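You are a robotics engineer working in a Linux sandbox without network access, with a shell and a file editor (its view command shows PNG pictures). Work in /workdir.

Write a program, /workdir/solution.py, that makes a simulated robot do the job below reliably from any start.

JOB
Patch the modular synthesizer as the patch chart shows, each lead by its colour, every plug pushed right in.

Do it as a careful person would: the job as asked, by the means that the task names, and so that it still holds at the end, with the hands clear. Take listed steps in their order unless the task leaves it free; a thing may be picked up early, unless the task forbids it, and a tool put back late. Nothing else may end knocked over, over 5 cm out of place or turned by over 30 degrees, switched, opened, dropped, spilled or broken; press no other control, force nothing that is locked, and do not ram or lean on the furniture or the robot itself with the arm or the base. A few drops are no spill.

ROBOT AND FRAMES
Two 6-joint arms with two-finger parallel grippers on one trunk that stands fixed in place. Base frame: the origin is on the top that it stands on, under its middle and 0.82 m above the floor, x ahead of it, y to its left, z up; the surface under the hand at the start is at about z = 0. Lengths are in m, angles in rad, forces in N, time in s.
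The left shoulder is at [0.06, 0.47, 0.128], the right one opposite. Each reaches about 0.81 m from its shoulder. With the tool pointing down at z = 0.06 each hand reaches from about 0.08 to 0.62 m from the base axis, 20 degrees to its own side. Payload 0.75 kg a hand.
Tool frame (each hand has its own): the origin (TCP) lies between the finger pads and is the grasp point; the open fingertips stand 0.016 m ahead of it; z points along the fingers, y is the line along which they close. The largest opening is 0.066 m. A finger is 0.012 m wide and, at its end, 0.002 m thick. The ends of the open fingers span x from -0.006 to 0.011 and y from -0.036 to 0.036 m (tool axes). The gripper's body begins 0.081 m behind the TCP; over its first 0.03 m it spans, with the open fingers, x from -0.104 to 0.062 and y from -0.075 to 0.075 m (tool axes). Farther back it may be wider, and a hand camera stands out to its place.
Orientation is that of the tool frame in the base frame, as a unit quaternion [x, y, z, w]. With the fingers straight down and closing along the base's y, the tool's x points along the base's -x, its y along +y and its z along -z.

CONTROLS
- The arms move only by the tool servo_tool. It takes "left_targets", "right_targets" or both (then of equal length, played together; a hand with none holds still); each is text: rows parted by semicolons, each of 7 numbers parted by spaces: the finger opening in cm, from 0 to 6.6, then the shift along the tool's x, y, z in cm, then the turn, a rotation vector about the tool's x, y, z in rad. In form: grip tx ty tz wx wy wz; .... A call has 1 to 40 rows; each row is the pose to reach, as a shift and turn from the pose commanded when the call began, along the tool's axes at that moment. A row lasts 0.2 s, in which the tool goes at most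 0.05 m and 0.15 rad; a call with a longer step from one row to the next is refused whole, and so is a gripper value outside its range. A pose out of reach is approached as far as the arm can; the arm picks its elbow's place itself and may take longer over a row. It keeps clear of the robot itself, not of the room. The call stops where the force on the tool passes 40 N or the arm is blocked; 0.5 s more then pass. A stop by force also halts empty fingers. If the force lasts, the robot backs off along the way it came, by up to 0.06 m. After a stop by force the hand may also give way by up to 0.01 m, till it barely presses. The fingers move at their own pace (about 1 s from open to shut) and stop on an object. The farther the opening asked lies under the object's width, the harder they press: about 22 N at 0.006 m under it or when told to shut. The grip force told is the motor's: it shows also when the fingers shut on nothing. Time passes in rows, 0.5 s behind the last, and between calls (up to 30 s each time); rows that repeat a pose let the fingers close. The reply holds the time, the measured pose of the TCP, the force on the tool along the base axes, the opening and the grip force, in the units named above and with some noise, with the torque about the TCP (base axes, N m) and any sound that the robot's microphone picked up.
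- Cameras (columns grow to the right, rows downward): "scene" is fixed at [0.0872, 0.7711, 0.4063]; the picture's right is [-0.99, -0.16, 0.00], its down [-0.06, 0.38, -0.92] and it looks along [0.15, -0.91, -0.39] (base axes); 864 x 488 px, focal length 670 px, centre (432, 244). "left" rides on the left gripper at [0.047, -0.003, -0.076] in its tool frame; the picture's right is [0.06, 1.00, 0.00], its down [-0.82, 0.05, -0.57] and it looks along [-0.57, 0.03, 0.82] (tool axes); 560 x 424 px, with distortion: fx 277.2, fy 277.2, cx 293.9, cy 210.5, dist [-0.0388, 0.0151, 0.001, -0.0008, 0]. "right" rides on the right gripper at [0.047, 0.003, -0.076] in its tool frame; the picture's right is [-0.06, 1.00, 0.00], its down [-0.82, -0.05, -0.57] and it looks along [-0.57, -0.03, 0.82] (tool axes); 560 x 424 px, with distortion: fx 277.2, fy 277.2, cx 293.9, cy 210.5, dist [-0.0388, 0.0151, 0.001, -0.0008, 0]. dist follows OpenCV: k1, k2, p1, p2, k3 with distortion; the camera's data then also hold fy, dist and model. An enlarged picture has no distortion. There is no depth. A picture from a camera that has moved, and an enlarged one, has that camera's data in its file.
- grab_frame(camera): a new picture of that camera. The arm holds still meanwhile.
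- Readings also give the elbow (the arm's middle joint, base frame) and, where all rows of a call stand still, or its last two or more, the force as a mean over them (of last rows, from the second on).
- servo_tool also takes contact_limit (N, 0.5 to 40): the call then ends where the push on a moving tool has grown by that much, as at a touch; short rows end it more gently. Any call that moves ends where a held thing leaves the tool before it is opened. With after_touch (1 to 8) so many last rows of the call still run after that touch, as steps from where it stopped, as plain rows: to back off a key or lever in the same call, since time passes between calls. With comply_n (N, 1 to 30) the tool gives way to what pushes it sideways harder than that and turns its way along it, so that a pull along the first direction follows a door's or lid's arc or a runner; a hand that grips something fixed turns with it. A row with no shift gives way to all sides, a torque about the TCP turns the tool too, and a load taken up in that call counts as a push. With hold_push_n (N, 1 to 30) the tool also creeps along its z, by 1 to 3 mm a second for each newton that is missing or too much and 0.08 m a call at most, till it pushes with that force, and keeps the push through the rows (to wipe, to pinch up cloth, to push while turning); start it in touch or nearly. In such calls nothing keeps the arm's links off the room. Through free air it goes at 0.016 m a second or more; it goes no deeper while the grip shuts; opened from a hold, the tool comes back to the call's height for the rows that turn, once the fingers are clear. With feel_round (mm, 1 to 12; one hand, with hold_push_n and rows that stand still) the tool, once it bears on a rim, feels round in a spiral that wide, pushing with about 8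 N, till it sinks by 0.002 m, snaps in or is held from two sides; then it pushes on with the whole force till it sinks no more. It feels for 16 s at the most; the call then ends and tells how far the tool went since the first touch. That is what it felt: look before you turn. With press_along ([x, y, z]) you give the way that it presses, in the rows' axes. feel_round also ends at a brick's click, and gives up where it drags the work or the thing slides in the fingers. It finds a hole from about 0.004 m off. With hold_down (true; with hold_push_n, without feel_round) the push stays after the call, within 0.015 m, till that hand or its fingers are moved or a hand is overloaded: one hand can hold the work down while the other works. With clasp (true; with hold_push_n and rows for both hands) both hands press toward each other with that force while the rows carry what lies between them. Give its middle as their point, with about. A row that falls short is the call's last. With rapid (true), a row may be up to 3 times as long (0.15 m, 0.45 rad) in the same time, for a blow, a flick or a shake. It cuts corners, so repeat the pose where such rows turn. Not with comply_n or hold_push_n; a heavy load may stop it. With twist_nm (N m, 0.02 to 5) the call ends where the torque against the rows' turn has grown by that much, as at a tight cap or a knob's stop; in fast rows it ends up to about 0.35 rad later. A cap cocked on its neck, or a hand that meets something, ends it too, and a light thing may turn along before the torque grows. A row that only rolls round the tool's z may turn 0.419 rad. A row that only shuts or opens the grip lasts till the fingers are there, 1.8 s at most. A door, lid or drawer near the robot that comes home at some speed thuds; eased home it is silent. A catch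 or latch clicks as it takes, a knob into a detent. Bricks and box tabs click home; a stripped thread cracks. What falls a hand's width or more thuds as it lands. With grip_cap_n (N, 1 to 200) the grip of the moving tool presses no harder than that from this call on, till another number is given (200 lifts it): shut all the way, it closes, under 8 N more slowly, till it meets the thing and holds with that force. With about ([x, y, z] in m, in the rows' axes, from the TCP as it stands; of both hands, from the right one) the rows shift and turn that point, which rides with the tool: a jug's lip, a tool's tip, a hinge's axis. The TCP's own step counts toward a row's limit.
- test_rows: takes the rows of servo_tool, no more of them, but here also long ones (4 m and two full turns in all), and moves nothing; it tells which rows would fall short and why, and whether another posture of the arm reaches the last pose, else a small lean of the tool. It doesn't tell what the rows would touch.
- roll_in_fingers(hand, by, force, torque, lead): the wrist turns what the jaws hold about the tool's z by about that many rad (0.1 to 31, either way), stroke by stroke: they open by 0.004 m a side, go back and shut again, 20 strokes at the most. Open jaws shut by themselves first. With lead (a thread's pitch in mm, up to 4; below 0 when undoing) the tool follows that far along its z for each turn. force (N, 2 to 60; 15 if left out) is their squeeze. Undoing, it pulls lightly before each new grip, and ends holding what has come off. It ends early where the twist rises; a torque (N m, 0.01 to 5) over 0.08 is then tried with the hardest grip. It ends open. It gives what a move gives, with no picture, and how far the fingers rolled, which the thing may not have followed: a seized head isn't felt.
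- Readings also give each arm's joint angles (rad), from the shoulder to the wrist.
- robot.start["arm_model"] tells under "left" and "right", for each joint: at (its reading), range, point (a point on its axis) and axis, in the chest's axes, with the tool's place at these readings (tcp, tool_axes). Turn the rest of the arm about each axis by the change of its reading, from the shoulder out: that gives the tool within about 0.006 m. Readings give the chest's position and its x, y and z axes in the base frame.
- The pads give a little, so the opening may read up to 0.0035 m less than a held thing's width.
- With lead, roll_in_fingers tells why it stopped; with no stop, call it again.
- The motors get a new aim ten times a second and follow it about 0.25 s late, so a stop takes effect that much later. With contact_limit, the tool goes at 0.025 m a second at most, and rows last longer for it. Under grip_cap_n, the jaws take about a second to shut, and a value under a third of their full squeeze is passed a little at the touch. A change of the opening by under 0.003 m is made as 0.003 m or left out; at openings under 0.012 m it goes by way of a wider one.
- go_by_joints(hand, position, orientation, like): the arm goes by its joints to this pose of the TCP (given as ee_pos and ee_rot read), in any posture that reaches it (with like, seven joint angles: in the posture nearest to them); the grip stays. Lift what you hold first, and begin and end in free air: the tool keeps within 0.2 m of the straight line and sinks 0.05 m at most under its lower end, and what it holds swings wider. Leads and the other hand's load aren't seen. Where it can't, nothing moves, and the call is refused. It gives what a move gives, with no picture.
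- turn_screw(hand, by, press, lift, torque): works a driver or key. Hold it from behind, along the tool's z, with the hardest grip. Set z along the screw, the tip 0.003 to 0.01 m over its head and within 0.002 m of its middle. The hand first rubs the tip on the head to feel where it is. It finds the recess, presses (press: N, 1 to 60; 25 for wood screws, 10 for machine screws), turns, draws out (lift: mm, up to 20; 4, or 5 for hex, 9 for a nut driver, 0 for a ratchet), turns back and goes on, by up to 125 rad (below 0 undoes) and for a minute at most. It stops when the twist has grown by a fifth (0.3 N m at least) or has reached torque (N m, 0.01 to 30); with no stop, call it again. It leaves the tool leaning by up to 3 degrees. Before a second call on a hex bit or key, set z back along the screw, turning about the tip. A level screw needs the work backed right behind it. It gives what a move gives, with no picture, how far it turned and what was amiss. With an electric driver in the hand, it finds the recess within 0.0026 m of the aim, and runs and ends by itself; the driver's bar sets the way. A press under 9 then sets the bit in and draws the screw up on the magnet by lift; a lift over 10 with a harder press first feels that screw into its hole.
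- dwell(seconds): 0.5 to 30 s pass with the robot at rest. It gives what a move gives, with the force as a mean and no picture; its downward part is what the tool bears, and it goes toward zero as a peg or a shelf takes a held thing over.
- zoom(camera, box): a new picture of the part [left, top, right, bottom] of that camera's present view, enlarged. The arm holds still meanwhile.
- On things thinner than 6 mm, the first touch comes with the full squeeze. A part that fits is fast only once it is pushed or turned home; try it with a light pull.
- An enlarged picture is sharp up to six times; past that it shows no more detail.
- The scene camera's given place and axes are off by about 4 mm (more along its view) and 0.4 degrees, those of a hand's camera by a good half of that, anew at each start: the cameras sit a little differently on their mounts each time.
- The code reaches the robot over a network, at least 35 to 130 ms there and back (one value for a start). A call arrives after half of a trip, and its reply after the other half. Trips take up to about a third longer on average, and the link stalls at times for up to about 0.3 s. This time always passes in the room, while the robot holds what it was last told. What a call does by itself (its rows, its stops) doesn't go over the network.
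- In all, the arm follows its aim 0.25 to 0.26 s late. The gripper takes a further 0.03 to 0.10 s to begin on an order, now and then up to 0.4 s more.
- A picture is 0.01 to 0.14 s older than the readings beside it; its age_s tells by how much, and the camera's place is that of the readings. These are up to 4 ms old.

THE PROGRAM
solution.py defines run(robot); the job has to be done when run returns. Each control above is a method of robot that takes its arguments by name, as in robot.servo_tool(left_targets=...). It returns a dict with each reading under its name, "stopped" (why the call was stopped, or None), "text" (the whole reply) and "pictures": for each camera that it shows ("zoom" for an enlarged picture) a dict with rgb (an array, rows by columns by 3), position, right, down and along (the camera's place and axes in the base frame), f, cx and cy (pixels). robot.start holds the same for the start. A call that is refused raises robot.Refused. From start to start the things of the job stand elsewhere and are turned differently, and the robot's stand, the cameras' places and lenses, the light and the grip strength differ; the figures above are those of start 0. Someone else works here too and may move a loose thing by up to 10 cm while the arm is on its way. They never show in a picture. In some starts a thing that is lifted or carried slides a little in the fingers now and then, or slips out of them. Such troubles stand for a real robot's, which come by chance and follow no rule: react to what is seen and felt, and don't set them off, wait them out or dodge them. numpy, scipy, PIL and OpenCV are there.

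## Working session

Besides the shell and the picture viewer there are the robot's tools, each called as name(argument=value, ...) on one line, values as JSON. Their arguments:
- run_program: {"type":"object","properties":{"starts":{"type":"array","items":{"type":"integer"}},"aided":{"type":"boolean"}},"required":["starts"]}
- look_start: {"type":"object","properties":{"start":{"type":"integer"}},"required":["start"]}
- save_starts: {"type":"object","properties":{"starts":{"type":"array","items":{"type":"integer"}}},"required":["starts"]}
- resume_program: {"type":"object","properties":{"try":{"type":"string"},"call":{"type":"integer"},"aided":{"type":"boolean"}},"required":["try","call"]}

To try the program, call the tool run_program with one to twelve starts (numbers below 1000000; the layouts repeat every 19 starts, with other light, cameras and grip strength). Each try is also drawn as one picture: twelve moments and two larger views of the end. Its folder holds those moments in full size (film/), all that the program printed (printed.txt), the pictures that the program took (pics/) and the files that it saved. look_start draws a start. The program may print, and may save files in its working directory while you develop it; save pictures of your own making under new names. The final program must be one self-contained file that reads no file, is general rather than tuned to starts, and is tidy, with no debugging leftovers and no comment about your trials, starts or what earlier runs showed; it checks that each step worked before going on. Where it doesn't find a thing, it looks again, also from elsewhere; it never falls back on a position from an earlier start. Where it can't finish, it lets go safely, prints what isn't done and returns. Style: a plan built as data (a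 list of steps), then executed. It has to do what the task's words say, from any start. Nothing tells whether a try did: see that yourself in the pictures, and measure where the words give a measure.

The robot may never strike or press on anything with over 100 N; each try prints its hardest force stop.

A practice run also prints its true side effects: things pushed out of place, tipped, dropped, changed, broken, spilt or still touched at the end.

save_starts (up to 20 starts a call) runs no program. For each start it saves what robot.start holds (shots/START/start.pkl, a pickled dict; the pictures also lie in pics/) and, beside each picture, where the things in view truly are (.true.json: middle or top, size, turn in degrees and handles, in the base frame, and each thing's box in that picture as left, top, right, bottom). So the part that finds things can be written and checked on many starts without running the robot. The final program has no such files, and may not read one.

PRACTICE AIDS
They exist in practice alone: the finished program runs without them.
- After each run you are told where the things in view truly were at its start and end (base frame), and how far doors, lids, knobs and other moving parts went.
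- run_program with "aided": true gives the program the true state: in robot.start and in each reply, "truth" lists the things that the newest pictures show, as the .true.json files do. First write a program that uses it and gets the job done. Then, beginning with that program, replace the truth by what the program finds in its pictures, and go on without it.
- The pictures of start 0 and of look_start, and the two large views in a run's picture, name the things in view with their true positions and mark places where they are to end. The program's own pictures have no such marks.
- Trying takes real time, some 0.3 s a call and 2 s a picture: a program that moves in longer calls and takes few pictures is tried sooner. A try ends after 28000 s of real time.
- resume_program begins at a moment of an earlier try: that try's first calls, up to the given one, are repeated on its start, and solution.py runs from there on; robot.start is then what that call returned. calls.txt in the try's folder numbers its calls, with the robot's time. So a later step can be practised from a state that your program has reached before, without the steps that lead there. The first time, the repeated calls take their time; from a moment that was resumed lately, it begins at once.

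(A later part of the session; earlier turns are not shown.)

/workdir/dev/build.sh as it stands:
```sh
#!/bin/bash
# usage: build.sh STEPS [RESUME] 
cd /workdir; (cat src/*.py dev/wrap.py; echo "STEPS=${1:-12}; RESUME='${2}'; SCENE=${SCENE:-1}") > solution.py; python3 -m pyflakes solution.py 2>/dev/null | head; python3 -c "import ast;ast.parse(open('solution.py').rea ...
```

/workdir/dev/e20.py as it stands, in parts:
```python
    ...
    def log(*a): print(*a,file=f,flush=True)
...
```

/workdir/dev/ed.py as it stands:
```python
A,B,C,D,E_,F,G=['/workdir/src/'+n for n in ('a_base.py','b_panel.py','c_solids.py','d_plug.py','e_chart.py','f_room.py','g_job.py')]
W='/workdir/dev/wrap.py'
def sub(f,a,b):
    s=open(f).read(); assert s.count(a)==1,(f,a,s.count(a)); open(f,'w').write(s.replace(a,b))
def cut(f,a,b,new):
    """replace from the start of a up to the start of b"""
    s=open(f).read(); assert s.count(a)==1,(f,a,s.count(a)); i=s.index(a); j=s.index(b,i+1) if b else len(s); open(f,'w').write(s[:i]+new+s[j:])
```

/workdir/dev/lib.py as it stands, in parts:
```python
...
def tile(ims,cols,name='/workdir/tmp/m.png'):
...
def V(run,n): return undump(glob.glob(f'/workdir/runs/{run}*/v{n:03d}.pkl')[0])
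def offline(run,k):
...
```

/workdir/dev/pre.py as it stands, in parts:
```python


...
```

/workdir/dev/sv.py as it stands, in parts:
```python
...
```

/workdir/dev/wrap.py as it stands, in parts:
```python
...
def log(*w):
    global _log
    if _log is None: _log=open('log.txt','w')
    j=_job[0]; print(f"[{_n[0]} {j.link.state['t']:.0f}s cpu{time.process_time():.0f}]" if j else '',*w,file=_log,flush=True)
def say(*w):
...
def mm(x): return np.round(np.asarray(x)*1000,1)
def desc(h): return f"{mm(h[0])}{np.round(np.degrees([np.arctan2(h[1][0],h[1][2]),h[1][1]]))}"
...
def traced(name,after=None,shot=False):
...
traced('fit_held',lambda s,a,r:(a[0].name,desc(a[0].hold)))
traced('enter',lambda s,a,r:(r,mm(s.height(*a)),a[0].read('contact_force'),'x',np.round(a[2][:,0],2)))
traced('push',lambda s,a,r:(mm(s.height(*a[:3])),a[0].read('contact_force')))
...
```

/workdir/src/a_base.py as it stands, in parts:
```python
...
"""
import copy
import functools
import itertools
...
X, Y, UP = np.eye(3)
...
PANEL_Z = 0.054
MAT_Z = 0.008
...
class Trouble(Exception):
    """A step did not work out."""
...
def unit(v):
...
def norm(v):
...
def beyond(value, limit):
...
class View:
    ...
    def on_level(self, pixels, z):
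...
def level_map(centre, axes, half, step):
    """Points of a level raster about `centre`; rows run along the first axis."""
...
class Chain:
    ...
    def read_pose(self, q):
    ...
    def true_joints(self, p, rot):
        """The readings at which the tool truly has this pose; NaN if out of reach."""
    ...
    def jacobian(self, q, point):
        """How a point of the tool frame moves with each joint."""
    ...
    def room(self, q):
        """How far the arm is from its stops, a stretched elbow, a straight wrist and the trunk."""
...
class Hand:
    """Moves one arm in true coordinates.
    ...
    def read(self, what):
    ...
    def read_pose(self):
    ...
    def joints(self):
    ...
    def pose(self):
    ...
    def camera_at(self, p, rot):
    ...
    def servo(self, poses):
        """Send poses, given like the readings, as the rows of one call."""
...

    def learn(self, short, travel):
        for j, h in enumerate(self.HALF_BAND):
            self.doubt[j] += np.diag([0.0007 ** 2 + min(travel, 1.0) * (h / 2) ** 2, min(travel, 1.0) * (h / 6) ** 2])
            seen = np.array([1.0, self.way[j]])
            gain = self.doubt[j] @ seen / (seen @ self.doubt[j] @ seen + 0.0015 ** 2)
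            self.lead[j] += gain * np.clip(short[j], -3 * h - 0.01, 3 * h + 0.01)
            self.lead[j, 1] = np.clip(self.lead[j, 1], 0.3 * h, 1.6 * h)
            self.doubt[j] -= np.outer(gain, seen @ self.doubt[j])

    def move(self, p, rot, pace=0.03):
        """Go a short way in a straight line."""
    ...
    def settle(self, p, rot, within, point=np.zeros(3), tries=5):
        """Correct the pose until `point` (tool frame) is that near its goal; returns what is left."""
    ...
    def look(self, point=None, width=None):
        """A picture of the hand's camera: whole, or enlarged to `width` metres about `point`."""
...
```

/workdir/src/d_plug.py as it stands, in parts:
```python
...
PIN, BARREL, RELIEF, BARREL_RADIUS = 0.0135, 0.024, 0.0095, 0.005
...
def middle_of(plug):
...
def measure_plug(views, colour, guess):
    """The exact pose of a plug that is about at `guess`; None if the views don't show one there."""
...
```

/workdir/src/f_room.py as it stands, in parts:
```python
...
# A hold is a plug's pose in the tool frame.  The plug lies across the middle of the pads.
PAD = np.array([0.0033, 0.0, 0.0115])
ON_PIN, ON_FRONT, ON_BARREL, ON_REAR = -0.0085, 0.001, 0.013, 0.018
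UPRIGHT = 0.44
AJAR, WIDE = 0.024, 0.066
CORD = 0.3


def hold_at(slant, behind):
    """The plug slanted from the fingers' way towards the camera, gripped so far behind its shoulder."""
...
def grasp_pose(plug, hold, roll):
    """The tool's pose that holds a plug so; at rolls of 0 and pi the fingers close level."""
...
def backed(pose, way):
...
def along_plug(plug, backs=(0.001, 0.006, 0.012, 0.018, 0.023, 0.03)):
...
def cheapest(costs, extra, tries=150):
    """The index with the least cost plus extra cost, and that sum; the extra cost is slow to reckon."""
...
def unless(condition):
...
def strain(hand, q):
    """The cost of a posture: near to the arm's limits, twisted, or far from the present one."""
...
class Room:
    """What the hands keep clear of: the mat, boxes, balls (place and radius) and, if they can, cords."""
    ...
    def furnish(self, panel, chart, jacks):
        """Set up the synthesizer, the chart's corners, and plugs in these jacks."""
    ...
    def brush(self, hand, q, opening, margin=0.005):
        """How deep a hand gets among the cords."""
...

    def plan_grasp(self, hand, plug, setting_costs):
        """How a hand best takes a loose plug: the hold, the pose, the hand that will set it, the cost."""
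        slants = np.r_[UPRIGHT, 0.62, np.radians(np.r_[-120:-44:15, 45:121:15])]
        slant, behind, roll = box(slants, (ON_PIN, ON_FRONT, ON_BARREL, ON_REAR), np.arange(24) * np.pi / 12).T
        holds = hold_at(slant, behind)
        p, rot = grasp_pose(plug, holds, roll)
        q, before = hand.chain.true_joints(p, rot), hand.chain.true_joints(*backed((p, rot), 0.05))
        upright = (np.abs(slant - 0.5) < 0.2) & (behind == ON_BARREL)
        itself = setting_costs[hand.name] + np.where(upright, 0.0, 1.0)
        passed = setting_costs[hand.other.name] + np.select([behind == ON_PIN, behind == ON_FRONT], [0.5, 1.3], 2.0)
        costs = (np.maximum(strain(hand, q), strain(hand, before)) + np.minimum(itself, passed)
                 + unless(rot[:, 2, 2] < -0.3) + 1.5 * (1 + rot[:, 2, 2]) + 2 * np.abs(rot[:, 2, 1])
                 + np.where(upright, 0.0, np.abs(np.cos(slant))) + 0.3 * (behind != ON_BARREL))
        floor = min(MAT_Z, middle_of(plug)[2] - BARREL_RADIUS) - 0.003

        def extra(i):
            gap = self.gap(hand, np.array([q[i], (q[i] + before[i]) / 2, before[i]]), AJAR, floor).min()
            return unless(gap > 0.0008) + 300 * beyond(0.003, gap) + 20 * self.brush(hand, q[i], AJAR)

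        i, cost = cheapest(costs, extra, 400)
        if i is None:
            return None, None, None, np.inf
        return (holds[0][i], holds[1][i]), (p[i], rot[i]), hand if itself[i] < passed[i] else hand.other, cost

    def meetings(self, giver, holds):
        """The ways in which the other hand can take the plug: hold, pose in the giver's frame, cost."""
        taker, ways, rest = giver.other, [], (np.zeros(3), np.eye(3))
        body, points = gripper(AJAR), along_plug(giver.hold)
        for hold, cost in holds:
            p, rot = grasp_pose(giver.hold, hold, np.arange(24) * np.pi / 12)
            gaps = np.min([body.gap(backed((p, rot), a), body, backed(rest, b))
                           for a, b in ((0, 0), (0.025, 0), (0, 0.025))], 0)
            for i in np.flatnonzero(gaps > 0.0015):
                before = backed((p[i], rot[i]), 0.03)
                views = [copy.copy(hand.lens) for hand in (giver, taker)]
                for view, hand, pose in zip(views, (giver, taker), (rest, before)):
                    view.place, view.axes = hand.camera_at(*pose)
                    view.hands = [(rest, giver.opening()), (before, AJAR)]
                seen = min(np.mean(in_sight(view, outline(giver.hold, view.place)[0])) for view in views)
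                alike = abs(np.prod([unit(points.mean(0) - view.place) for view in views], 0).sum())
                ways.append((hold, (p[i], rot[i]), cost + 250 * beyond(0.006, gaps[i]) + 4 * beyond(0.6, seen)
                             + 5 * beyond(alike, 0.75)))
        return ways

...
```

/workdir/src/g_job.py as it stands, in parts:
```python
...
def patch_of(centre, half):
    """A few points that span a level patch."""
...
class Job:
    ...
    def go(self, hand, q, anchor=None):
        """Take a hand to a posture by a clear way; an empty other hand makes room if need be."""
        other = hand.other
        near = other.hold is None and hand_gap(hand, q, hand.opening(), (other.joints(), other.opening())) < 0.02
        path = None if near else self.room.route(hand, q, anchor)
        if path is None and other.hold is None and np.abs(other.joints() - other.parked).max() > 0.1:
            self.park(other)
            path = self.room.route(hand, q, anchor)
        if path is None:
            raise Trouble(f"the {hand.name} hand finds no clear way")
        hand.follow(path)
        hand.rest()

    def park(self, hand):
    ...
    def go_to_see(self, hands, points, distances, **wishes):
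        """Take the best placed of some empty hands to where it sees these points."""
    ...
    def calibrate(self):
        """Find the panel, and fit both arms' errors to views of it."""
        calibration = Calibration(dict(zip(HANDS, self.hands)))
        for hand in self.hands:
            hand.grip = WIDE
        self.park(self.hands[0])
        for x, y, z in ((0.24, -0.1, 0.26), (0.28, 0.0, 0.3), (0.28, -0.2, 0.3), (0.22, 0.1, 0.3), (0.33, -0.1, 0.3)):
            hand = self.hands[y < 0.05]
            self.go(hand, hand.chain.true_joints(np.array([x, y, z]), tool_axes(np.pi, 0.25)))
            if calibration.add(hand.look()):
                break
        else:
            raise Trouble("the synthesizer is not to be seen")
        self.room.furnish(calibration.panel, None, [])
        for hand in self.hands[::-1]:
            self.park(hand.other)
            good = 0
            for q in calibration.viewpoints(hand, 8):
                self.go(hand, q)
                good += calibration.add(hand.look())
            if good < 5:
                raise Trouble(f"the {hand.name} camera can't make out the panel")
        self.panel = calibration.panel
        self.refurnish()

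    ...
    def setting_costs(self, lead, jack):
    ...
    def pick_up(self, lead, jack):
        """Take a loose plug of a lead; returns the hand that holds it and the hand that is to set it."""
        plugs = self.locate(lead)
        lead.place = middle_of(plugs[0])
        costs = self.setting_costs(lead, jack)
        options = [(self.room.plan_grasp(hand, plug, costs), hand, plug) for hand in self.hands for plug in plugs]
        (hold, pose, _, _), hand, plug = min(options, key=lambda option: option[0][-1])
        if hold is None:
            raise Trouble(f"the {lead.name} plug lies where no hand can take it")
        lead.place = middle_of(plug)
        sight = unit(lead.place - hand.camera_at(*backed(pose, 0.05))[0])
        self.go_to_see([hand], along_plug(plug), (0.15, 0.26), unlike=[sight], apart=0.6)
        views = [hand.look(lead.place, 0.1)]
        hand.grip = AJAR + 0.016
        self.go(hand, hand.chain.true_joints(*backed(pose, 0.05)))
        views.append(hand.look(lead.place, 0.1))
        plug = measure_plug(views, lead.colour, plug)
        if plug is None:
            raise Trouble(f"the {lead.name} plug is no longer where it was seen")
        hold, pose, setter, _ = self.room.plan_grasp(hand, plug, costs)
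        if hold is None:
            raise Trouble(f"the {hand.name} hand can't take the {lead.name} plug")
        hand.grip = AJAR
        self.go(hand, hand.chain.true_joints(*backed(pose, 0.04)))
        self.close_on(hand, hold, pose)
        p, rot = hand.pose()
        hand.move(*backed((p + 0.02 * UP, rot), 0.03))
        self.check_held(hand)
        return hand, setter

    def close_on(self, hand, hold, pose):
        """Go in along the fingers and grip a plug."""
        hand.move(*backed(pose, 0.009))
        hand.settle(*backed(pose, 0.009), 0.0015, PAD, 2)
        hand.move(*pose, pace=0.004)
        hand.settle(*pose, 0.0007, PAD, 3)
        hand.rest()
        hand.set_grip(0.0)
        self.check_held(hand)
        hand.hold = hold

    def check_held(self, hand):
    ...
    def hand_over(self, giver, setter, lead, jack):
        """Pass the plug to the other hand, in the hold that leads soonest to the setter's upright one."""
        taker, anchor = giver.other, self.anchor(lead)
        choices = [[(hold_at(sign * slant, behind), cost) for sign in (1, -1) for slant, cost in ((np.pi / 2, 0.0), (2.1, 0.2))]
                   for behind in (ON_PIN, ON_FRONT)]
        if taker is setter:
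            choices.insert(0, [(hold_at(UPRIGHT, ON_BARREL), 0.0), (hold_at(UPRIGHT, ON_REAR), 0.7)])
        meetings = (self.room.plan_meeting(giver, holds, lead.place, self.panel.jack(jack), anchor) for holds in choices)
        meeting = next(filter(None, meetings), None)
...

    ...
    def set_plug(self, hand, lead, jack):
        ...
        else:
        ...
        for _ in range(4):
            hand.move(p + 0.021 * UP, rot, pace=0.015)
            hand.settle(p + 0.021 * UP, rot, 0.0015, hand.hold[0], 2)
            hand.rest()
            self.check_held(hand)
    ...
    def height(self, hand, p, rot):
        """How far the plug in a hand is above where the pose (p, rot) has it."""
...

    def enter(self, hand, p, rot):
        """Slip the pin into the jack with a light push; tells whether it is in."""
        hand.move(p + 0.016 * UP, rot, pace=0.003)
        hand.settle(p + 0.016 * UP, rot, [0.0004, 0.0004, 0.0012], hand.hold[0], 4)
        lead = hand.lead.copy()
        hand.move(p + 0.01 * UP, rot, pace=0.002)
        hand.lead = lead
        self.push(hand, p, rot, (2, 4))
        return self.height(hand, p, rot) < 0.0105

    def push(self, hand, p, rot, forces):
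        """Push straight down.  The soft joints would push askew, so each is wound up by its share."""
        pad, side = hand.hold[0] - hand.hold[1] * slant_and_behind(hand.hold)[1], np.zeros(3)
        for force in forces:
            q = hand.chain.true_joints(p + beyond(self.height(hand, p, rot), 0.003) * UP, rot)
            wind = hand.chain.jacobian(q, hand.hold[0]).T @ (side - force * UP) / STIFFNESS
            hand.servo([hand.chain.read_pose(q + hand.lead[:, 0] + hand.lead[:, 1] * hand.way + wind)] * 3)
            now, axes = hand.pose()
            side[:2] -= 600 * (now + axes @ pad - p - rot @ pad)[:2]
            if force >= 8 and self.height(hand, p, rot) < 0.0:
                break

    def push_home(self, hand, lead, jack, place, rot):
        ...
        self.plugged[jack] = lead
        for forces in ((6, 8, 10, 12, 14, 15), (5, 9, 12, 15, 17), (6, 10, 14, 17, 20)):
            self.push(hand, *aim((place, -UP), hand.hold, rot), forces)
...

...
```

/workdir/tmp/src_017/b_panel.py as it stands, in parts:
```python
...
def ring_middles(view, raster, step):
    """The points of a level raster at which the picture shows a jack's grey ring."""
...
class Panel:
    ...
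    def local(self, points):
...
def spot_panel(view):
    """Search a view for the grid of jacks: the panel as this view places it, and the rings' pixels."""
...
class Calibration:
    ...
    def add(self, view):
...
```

```bash
cd /workdir; grep -v "jack_views\|check_panel\|fit_held\| push \|locate\|recover" runs/018_start2/log.txt | tail -n +17| cut -c1-175 | head -90; python3 dev/sv.py 018_start1 3 420 68-73
```

```text
[80 118s cpu14] [('red', (0.76), ([0.189, 0.218, 0.014])), ('yellow', (0.87), ([ 0.191, -0.197,  0.013])), ('blue', (0.69), ([0.324, 0.219, 0.014])), ('green', (0.58), ([ 0.32
[80 118s cpu14] [('purple', (3, 1)), ('purple', (4, 1)), ('red', (0, 0)), ('red', (1, 0)), ('yellow', (2, 0)), ('yellow', (0, 1)), ('orange', (5, 0)), ('orange', (3, 2)), ('gr
[80 118s cpu14] STATE 0 call 80
[80 118s cpu14] plug_in purple (3, 1)
[80 118s cpu14] pick_up purple (3, 1)
[86 128s cpu16]   search purple [26, 27] [([416.0, 207.0, 16.0], [-0.0, -1.0, 0.1], 0.9), ([372.0, 206.0, 13.0], [-0.0, -1.0, -0.0], 0.9)]
[92 138s cpu17]   measure [28, 29] (([372.7, 206. ,  12.2]), ([ 0.01, -1.  ,  0.02]), 'd', ([ 0.4, -0.4, -0.9]), ([1.  , 0.93]))
[98 145s cpu17]   close_on ('left', '[-5.2  0.  11.5][90.  0.]', 'w', 0.0021, 'at', ([372.7, 201.4,  23.7]), 'z', ([-0.  , -0.02, -1.  ]), 'err', ([-0. ,  0.4, -0.1]))
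[100 146s cpu17] hand_over left right purple (3, 1)
[109 162s cpu17]   measure [30, 31] (([339.2,   0.8, 162.2]), ([-0.84,  0.31, -0.45]), 'd', ([-0.9,  0.7,  0.3]), ([0.96, 0.7 ]))
[113 168s cpu17]   close_on ('right', '[ 8.8  0.  23.3][25.  0.]', 'w', 0.0085, 'at', ([359.3,  -8.5, 174.1]), 'z', ([-0.55,  0.59, -0.59]), 'err', ([ 0.2, -0.3,  0.2]))
[117 172s cpu17] set_plug right purple (3, 1)
[129 190s cpu18]   measure [33, 34] (([269.1, -11.4,  78.2]), ([-0.01, -0.01, -1.  ]), 'd', ([-1.2, -0.3,  0.7]), ([0.98, 0.97]))
[136 201s cpu18]   enter (np.True_, (5.5), [-0.4, 0.7, 6.7], 'x', ([-0.45, -0.78, -0.44]))
[141 204s cpu19]   measure [35, 36] (([268.4, -13.7,  53.6]), ([-0.  , -0.01, -1.  ]), 'd', ([-0.3, -0.5,  0.2]), ([0.9 , 0.92]))
[147 209s cpu19]   measure [37, 38] (([269. , -13. ,  53.4]), ([ 0.01,  0.01, -1.  ]), 'd', ([ 0.6,  0.7, -0.2]), ([0.97, 0.97]))
[148 209s cpu19] STATE 1 call 148
[148 209s cpu19] plug_in purple (4, 1)
[148 209s cpu19] pick_up purple (4, 1)
[155 221s cpu21]   search purple [39, 40] [([413.0, 118.0, 14.0], [0.4, 0.9, -0.2], 0.92)]
[162 232s cpu22]   measure [41, 42] (([413.7, 118.9,  12.5]), ([ 0.39,  0.87, -0.31]), 'd', ([ 0.9,  0.7, -1.3]), ([1., 1.]))
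[171 242s cpu22]   close_on ('left', '[ 2.3  0.  11.8][-75.   0.]', 'w', 0.0087, 'at', ([413.9, 122. ,  23.6]), 'z', ([-0.02, -0.05, -1.  ]), 'err', ([-1. ,  0.4, -0.5]))
[173 244s cpu22] hand_over left right purple (4, 1)
[181 254s cpu23]   measure [43, 44] (([357.4, -23.7, 146.8]), ([ 0.39,  0.07, -0.92]), 'd', ([0.3, 0.4, 0.4]), ([0.91, 0.73]))
[181 254s cpu23] SAY purple lead, jack (4, 1): the plug has shifted in the fingers; trying again
[184 258s cpu23] hand_over left right purple (4, 1)
[192 265s cpu24]   measure [45, 46] (([352.9, -11.4, 172.4]), ([ 0.67,  0.02, -0.74]), 'd', ([0.7, 0.1, 0. ]), ([0.95, 0.8 ]))
[200 275s cpu24]   close_on ('right', '[11.   0.  27.8][25.  0.]', 'w', 0.0088, 'at', ([333.9, -12.5, 198.8]), 'z', ([ 0.37,  0.3 , -0.88]), 'err', ([-0.2,  0.7,  3.3]))
[204 278s cpu24] set_plug right purple (4, 1)
[213 289s cpu24]   measure [48, 49] (([268.4, -60.3,  72.5]), ([-0.01, -0.  , -1.  ]), 'd', ([-0.9, -1.1, -3.3]), ([0.87, 0.91]))
[214 291s cpu24] SAY purple lead, jack (4, 1): the plug has shifted in the fingers; trying again
[214 291s cpu24] hand_over right right purple (4, 1)
[225 310s cpu25]   measure [50, 51] (([349.2, 104.5, 134.2]), ([-0.45,  0.75, -0.48]), 'd', ([ 0.4, -0.2, -0.3]), ([0.79, 0.74]))
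[234 320s cpu25]   close_on ('left', '[-5.2  0.  11.5][90.  0.]', 'w', 0.0021, 'at', ([341.7, 111.8, 140.7]), 'z', ([ 0.44, -0.24, -0.87]), 'err', ([-0.1,  0.6, -0.9]))
[238 324s cpu25] hand_over left right purple (4, 1)
[247 338s cpu26]   measure [52, 53] (([366. ,  90.3, 138.2]), ([ 0.27,  0.92, -0.27]), 'd', ([-1.3,  1.5,  0.5]), ([0.96, 0.7 ]))
[254 346s cpu26]   close_on ('right', '[ 8.8  0.  23.3][25.  0.]', 'w', 0.0087, 'at', ([361. ,  66.7, 146.9]), 'z', ([-0.04,  0.83, -0.56]), 'err', ([ 0.6, -0.7,  0.6]))
[258 350s cpu26] set_plug right purple (4, 1)
[271 377s cpu27]   measure [55, 56] (([269.2, -57.6,  77.2]), ([ 0.01, -0.04, -1.  ]), 'd', ([-1.1, -1.2,  0.2]), ([0.75, 0.71]))
[279 388s cpu27]   enter (np.True_, (6.3), [-0.2, 0.3, 4.2], 'x', ([-0.08, -0.88, -0.48]))
[285 392s cpu28]   measure [57, 58] (([268.6, -61.4,  53.5]), ([-0.01, -0.01, -1.  ]), 'd', ([-0.1,  0. , -0.3]), ([0.69, 0.71]))
[291 397s cpu28]   measure [59, 60] (([268.7, -60.9,  53.6]), ([-0.  ,  0.01, -1.  ]), 'd', ([0.2, 0.6, 0.1]), ([0.92, 0.95]))
[292 397s cpu28] STATE 2 call 292
[292 397s cpu28] plug_in red (0, 0)
[292 397s cpu28] pick_up red (0, 0)
[298 407s cpu30]   search red [61, 62] [([188.0, 207.0, 13.0], [-0.0, -1.0, 0.0], 0.94), ([232.0, 207.0, 15.0], [-0.0, -1.0, 0.2], 0.93)]
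[305 418s cpu30]   measure [63, 64] (([189.1, 205.9,  11.3]), ([ 0.01, -1.  , -0.  ]), 'd', ([ 0.5, -1.4, -1.4]), ([0.93, 1.  ]))
[312 426s cpu30]   close_on ('left', '[-9.7  0.  11.5][-90.   0.]', 'w', 0.0085, 'at', ([188.3, 215.4,  23.4]), 'z', ([-0., -0., -1.]), 'err', ([-0.7, -0.2,  0.5]))
[314 427s cpu30] hand_over left left red (0, 0)
[324 443s cpu31]   measure [65, 66] (([344.1, 135.9, 152.8]), ([ 0.72, -0.32,  0.62]), 'd', ([ 1. , -0. ,  0.9]), ([0.7, 0.7]))
[330 450s cpu31]   close_on ('right', '[-4.   0.  15.8][120.   0.]', 'w', 0.0021, 'at', ([344.5, 125.6, 164.7]), 'z', ([ 0.2 ,  0.66, -0.73]), 'err', ([-0.2,  0.1, -0.7]))
[334 453s cpu31] hand_over right left red (0, 0)
[343 467s cpu32]   search red [67, 68] [([333.0, 89.0, 159.0], [0.1, -0.9, 0.4], 0.76)]
[343 467s cpu32]   measure [67, 68] None
[343 467s cpu32] SAY red lead, jack (0, 0): the red plug can't be made out in the right hand; trying again
[346 470s cpu32] hand_over right left red (0, 0)
[354 476s cpu33]   search red [69, 70] [([320.0, 105.0, 149.0], [-0.1, -0.9, 0.4], 0.84)]
[354 476s cpu33]   measure [69, 70] None
[354 476s cpu33] SAY red lead, jack (0, 0): the red plug can't be made out in the right hand; trying again
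[357 480s cpu33] hand_over right left red (0, 0)
[368 497s cpu34]   search red [71, 72] [([321.0, 160.0, 156.0], [0.2, -1.0, 0.1], 0.83)]
[368 497s cpu34]   measure [71, 72] None
[368 497s cpu34] SAY red lead, jack (0, 0): the red plug can't be made out in the right hand; trying again
[371 500s cpu34] lay_down right red
[377 511s cpu34] pick_up red (0, 0)
[383 519s cpu36]   search red [73, 74] [([439.0, -62.0, 12.0], [0.4, -0.9, -0.0], 0.9)]
[390 530s cpu37]   measure [75, 76] (([439.6, -63.4,  12.1]), ([ 0.39, -0.92,  0.01]), 'd', ([ 0.7, -1. , -0.3]), ([0.98, 0.92]))
[401 543s cpu37]   close_on ('right', '[-5.2  0.  11.5][90.  0.]', 'w', 0.0021, 'at', ([441.6, -68.5,  24.2]), 'z', ([ 0.01, -0.01, -1.  ]), 'err', ([-0.1, -0.4,  0.6]))
[403 544s cpu37] hand_over right left red (0, 0)
[412 558s cpu38]   measure [77, 78] (([412.,  51., 134.]), ([ 0.1, -0.7, -0.7]), 'd', ([-0.3, -1.7, -0.7]), ([0.96, 0.6 ]))
[419 566s cpu38]   close_on ('left', '[ 8.8  0.  23.3][25.  0.]', 'w', 0.0087, 'at', ([408. ,  65.9, 153.2]), 'z', ([ 0.44, -0.44, -0.78]), 'err', ([ 0. , -1.5,  1. ]))
[423 569s cpu38] set_plug left red (0, 0)
[432 582s cpu39]   measure [80, 81] (([304. , 132.5,  74.5]), ([ 0.01,  0.  , -1.  ]), 'd', ([ 0.7, -0.6,  0.4]), ([0.85, 0.9 ]))
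[436 588s cpu39]   enter (np.True_, (5.4), [1.7, -2.0, 6.2], 'x', ([-0.64,  0.64, -0.42]))
[442 593s cpu39]   measure [82, 83] (([301.7, 130.9,  53.7]), ([ 0.01, -0.01, -1.  ]), 'd', ([-0. , -0.1,  0.1]), ([0.83, 0.98]))
[448 598s cpu39]   measure [84, 85] (([301.7, 131.1,  53.8]), ([ 0.01, -0.01, -1.  ]), 'd', ([0. , 0.3, 0.1]), ([0.97, 1.  ]))
[449 598s cpu39] STATE 3 call 449
[449 598s cpu39] plug_in red (1, 0)
[449 598s cpu39] pick_up red (1, 0)
[459 621s cpu42]   search red [86, 87] [([372.0, 95.0, 16.0], [0.2, -0.7, 0.6], 0.71)]
[459 621s cpu42] SAY red lead, jack (1, 0): the red plug lies where no hand can take it; trying again
[459 621s cpu42] pick_up red (1, 0)
[465 632s cpu44]   search red [88, 89] [([372.0, 99.0, 22.0], [0.1, -1.0, 0.1], 0.75), ([295.0, 132.0, 81.0], [-0.2, 0.1, 1.0], 0.72)]
[465 632s cpu45] SAY red lead, jack (1, 0): the red plug lies where no hand can take it; trying again
[465 632s cpu45] pick_up red (1, 0)
[471 641s cpu47]   search red [90, 91] []
[476 655s cpu49]   search red [90, 91, 92] [([302.0, 132.0, 51.0], [0.1, 0.1, -1.0], 0.84), ([372.0, 100.0, 18.0], [0.2, -1.0, -0.0], 0.83)]
[476 655s cpu49] SAY red lead, jack (1, 0): the red plug lies where no hand can take it; trying again
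[476 655s cpu49] pick_up red (1, 0)
[482 665s cpu52]   search red [93, 94] [([304.0, 130.0, 50.0], [0.1, -0.1, -1.0], 0.71)]
```

View /workdir/tmp/m.png

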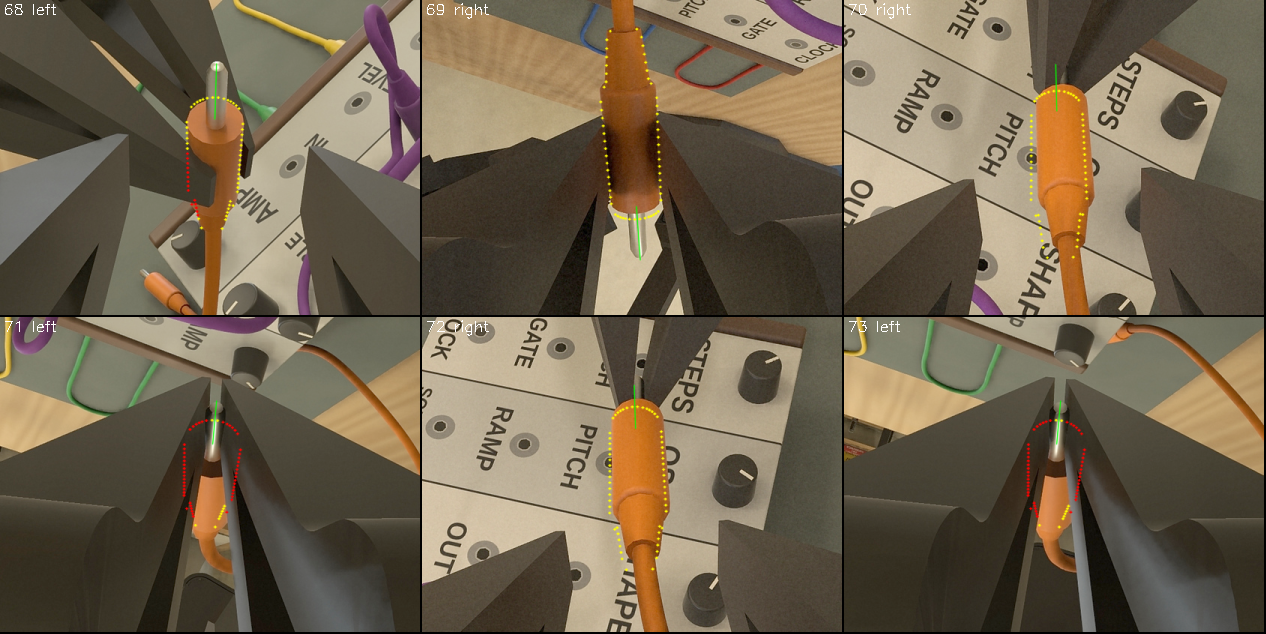

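```bash
cd /workdir; cat > tmp/a.py <<'E'
exec(open('/workdir/dev/lib.py').read())
ims=[]
for r,n in (('018_start7',1),('018_start2',90),('018_start2',92)):
    v=V(r,n); ims.append((255*(v.rgb[:,:,::-1]/255.)**.75).astype(np.uint8))
tile(ims,3)
v=V('018_start7',1); step=.0009
middle = v.on_level(v.size * [0.5, 0.3], PANEL_Z)[0]; print(middle,ring_middles(v, level_map(middle, np.eye(3), (0.22, 0.32), step), step)[:,:2].round(3).tolist())
print(spot_panel(v)[1].keys())
E
python3 tmp/a.py
```

```text
[ 0.2312 -0.1188  0.054 ] [[0.162, -0.356], [0.268, -0.041], [0.278, -0.177], [0.279, -0.13], [0.28, -0.081], [0.281, -0.032], [0.312, -0.178], [0.313, -0.131], [0.314, -0.082], [0.316, -0.032], [0.345, -0.226], [0.346, -0.179], [0.347, -0.131], [0.349, -0.082], [0.351, -0.032], [0.368, -0.117], [0.37, -0.08], [0.37, -0.073], [0.372, -0.034], [0.391, -0.226], [0.391, -0.177], [0.391, -0.131], [0.392, -0.082], [0.394, -0.034]]
dict_keys([])
```

View /workdir/tmp/m.png

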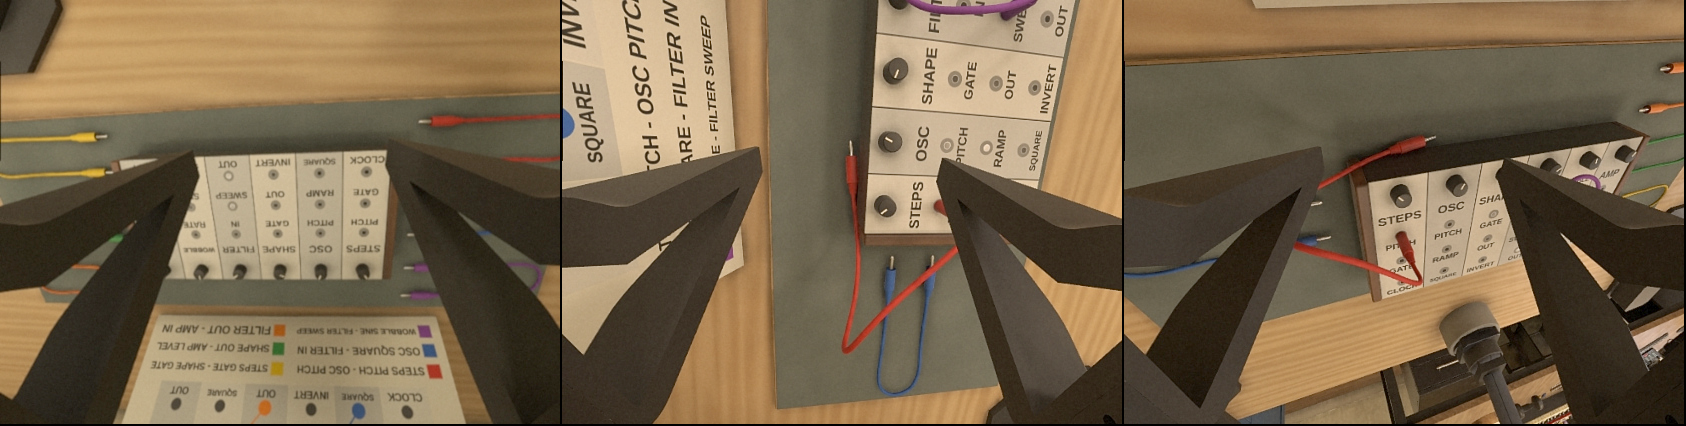

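```bash
cd /workdir; python3 - <<'E'
exec(open('/workdir/dev/ed.py').read())
sub(A,'import copy\n','import collections\nimport copy\n')
sub(A,'''    def learn(self, short''','''    def sink(self, depth, point):
        """Lower a point of the tool by the shoulder alone.  The other joints rest, lest they slip."""
        q = self.joints()
        rate = -1 / self.chain.jacobian(q, point)[2, 1]
        self.way = np.eye(6)[1] * np.sign(rate)
        steps = [0.0] + [self.lead[1, 1] + abs(rate) * depth * share for share in (0.0, 0.3, 0.6, 1.0, 1.0)]
        self.servo([self.chain.read_pose(q + self.lead[:, 0] + self.way * step) for step in steps])

    def learn(self, short''')
cut(G,'    def enter(self','    def push(self','''    def enter(self, hand, p, rot):
        """Slip the pin into the jack with a light push; tells whether it is in.

        The joints stick and slip, so the pin is aimed over and over until it stops on the arc
        along which the shoulder will take it to the hole.
        """
        tip = hand.hold[0] + PIN * hand.hold[1]
        for within in np.linspace(0.0003, 0.0008, 14):
            now, axes = hand.pose()
            off, arc = now + axes @ tip - p - rot @ tip - PIN * UP, hand.chain.jacobian(hand.joints(), tip)[:, 1]
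            if norm(off - arc * off[2] / arc[2]) < within and -0.0005 < off[2] < 0.0065:
                break
            hand.move(p + PIN * UP + arc * np.clip(off[2], 0.002, 0.0045) / arc[2], rot, pace=0.003)
        hand.sink(off[2] + 0.004, tip)
        if self.height(hand, p, rot) > 0.0105:
            self.push(hand, p, rot, (2, 4))
        if self.height(hand, p, rot) > 0.0112:
            return False
        hand.way = np.sign(hand.chain.true_joints(p, rot) - hand.chain.true_joints(p + PIN * UP, rot)) * [0, 1, 1, 1, 1, 1]
        return True

''')
sub(G,'for forces in ((6, 8, 10, 12, 14, 15),','for forces in ((2, 5, 8, 10, 12, 14, 15),')
sub(G,'''            hand.move(p + 0.021 * UP, rot, pace=0.015)
            hand.settle(p + 0.021 * UP, rot, 0.0015, hand.hold[0], 2)
''','''            hand.move(p + 0.02 * UP, rot, pace=0.015)
            hand.settle(p + 0.02 * UP, rot, 0.003, hand.hold[0], 2)
''')
cut(G,'        self.park(self.hands[0])\n','        self.room.furnish(calibration.panel','''        for x, y in ((0.28, -0.06), (0.3, -0.18), (0.3, 0.06), (0.22, -0.1), (0.37, -0.1), (0.22, 0.06), (0.37, 0.06)):
            if calibration.add(self.go_to_see(self.hands, patch_of([x, y, PANEL_Z], (0.07, 0.21)), (0.28, 0.42)).look()):
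                break
        else:
            raise Trouble("the synthesizer is not to be seen")
''')
sub(G,'''        other = hand.other
        near =''','''        other = hand.other
        if hand.chain.room(q) < 0:
            raise Trouble(f"the {hand.name} hand can't reach that far")
        near =''')
cut(F,'    def plan_grasp(','    def meetings(','''    def plan_grasp(self, hand, plug, setting_costs):
        """How a hand best takes a loose plug, given what it costs each hand to set it; None if it can't."""
        slants = np.r_[UPRIGHT, 0.62, np.radians(np.r_[-120:-44:15, 45:91:15])]
        slant, behind, roll, shallow, narrow = np.array(list(itertools.product(
            slants, (ON_PIN, ON_FRONT, ON_BARREL), np.arange(24) * np.pi / 12, (0.0, 0.002), (0, 1)))).T
        opening = np.where(narrow, np.where(behind == ON_PIN, 0.009, 0.015), AJAR)
        shoulder, axis = hold_at(slant, behind)
        shoulder = shoulder + shallow[:, None] * UP
        p, rot = grasp_pose(plug, (shoulder, axis), roll)
        q, before = hand.chain.true_joints(p, rot), hand.chain.true_joints(*backed((p, rot), 0.05))
        floor = min(MAT_Z, (plug[0] + PIN * plug[1])[2], middle_of(plug)[2] - 0.004)
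        lowest = (p + rot @ FINGERTIP)[:, 2] - np.abs(rot[:, 2, 0]) * 0.005 - np.abs(rot[:, 2, 1]) * (opening / 2 + 0.001)
        upright = (np.abs(slant - 0.5) < 0.2) & (behind == ON_BARREL)
        itself = setting_costs[hand.name] + np.where(upright, 0.0, 1.0)
        passed = setting_costs[hand.other.name] + np.select([behind == ON_PIN, behind == ON_FRONT], [0.5, 2.5], 3.5)
        costs = (np.maximum(strain(hand, q), strain(hand, before)) + np.minimum(itself, passed)
                 + unless(rot[:, 2, 2] < -0.3) + 1.5 * (1 + rot[:, 2, 2]) + 2 * np.abs(rot[:, 2, 1])
                 + np.where(upright, 0.0, np.abs(np.cos(slant))) + 0.3 * (behind != ON_BARREL)
                 + unless(lowest > floor - 0.0035) + 400 * beyond(floor - 0.001, lowest) + 250 * shallow + 0.6 * narrow)

        def extra(i):
            postures = np.array([q[i], (q[i] + before[i]) / 2, before[i]])
            gap = self.gap(hand, postures, opening[i], floor - 0.007).min()
            return unless(gap > -0.0025) + 600 * beyond(0.003, gap) + 20 * self.brush(hand, q[i], opening[i])

        i, cost = cheapest(costs, extra, 1200)
        if i is None:
            return None
        return Grasp(cost, hand, plug, (shoulder[i], axis[i]), (p[i], rot[i]), opening[i],
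                     hand if itself[i] < passed[i] else hand.other)

''')
sub(F,'PAD = np.array([0.0033, 0.0, 0.0115])\n','PAD, FINGERTIP = np.array([0.0033, 0.0, 0.0115]), np.array([0.0037, 0.0, 0.016])\n')
sub(F,'CORD = 0.3\n','CORD = 0.3\nGrasp = collections.namedtuple("Grasp", "cost hand plug hold pose opening setter")\n')
cut(G,'        options = [(self.room.plan_grasp(hand, plug, costs), hand, plug)','    def close_on','''        grasps = [self.room.plan_grasp(hand, plug, costs) for hand in self.hands for plug in plugs]
        grasp = min(filter(None, grasps), key=lambda grasp: grasp.cost, default=None)
        if grasp is None:
            raise Trouble(f"the {lead.name} plug lies where no hand can take it")
        hand, lead.place, above = grasp.hand, middle_of(grasp.plug), backed(grasp.pose, 0.05)
        self.go_to_see([hand], along_plug(grasp.plug), (0.15, 0.26), unlike=[unit(lead.place - hand.camera_at(*above)[0])],
                       apart=0.6)
        views = [hand.look(lead.place, 0.1)]
        hand.grip = AJAR
        self.go(hand, hand.chain.true_joints(*above))
        views.append(hand.look(lead.place, 0.1))
        plug = measure_plug(views, lead.colour, grasp.plug)
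        if plug is None:
            raise Trouble(f"the {lead.name} plug is no longer where it was seen")
        grasp = self.room.plan_grasp(hand, plug, costs)
        if grasp is None:
            raise Trouble(f"the {hand.name} hand can't take the {lead.name} plug")
        hand.grip = grasp.opening
        self.go(hand, hand.chain.true_joints(*backed(grasp.pose, 0.04)))
        self.close_on(hand, grasp.hold, grasp.pose)
        p, rot = hand.pose()
        hand.move(*backed((p + 0.02 * UP, rot), 0.03))
        self.check_held(hand)
        return hand, grasp.setter

''')
sub(G,'''[[(hold_at(sign * slant, behind), cost) for sign in (1, -1) for slant, cost in ((np.pi / 2, 0.0), (2.1, 0.2))]
''','''[[(hold_at(slant, behind), cost) for slant, cost in ((np.pi / 2, 0.1), (-np.pi / 2, 0.0), (-2.1, 0.2))]
''')
sub(W,"""traced('enter',""","""_sink=Hand.sink
def sink(self,depth,tip):
    f=lambda:(lambda a,b:mm(a+b@tip))(*self.pose()); a=f(); _sink(self,depth,tip); log('  sink',a,f())
Hand.sink=sink
_pg=Room.plan_grasp
def pg(self,hand,plug,c):
    g=_pg(self,hand,plug,c); log('  grasp',hand.name,g and (round(g.cost,1),desc(g.hold),g.opening,g.setter.name),{k:round(v,1) for k,v in c.items()}); return g
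Room.plan_grasp=pg
traced('enter',""")
sub(W,"print(f\"[{_n[0]} {j.link.state['t']:.0f}s cpu{time.process_time():.0f}]\" if j else '',*w,file=_log,flush=True)",
 "print((' '.join(map(str,(f\"[{_n[0]} {j.link.state['t']:.0f}s]\" if j else '',*w)))).replace('np.float64','').replace('array','').replace('np.','').replace('([','[').replace('])',']').replace('  ',' ').replace(' ,',',').replace(', ',','),file=_log,flush=True)")
E
cat > tmp/a.py <<'E'
exec(open('/workdir/dev/lib.py').read())
job=offline('018_start2',3); lead=[l for l in job.leads if l.name=='red'][0]
print(job.panel.stand, job.panel.local(np.array([.372,.1,.013])))
c=job.setting_costs(lead,(1,0)); print(c)
for x in (.374,.372,.370,.368):
  for h in job.hands:
    t=time.time(); g=job.room.plan_grasp(h,(np.array([x,.098,.0125]),unit([.15,-1,0])),c); print(x,h.name,g and (g.cost,g.hold,g.opening,g.pose[1][:,2],g.setter.name),time.time()-t)
E
python3 tmp/a.py
```

```text
[0.288  0.0112 0.0054] [ 0.0844  0.0884 -0.041 ]
{'left': np.float64(0.29963407491127986), 'right': np.float64(0.20149414076553154)}
0.374 left (np.float64(3.6208529870453527), (array([-0.0052,  0.    ,  0.0115]), array([1., 0., 0.])), np.float64(0.009), array([-0.4945, -0.0742, -0.866 ]), 'right') 0.14580392837524414
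0.374 right None 0.049108028411865234
0.372 left (np.float64(3.6853012016721114), (array([0.0118, 0.    , 0.0135]), array([-1.,  0.,  0.])), np.float64(0.009), array([-0.4945, -0.0742, -0.866 ]), 'right') 0.13867402076721191
0.372 right None 0.05044126510620117
0.37 left (np.float64(4.704850277960025), (array([-0.0052,  0.    ,  0.0135]), array([1., 0., 0.])), np.float64(0.009), array([-0.4945, -0.0742, -0.866 ]), 'right') 0.19962239265441895
0.37 right None 0.05075693130493164
0.368 left (np.float64(5.876180778113789), (array([-0.0052,  0.    ,  0.0135]), array([1., 0., 0.])), np.float64(0.009), array([-0.4945, -0.0742, -0.866 ]), 'right') 0.23057007789611816
0.368 right None 0.05583310127258301
```

```bash
cd /workdir; dev/build.sh 12
```

```text
(no output)
```

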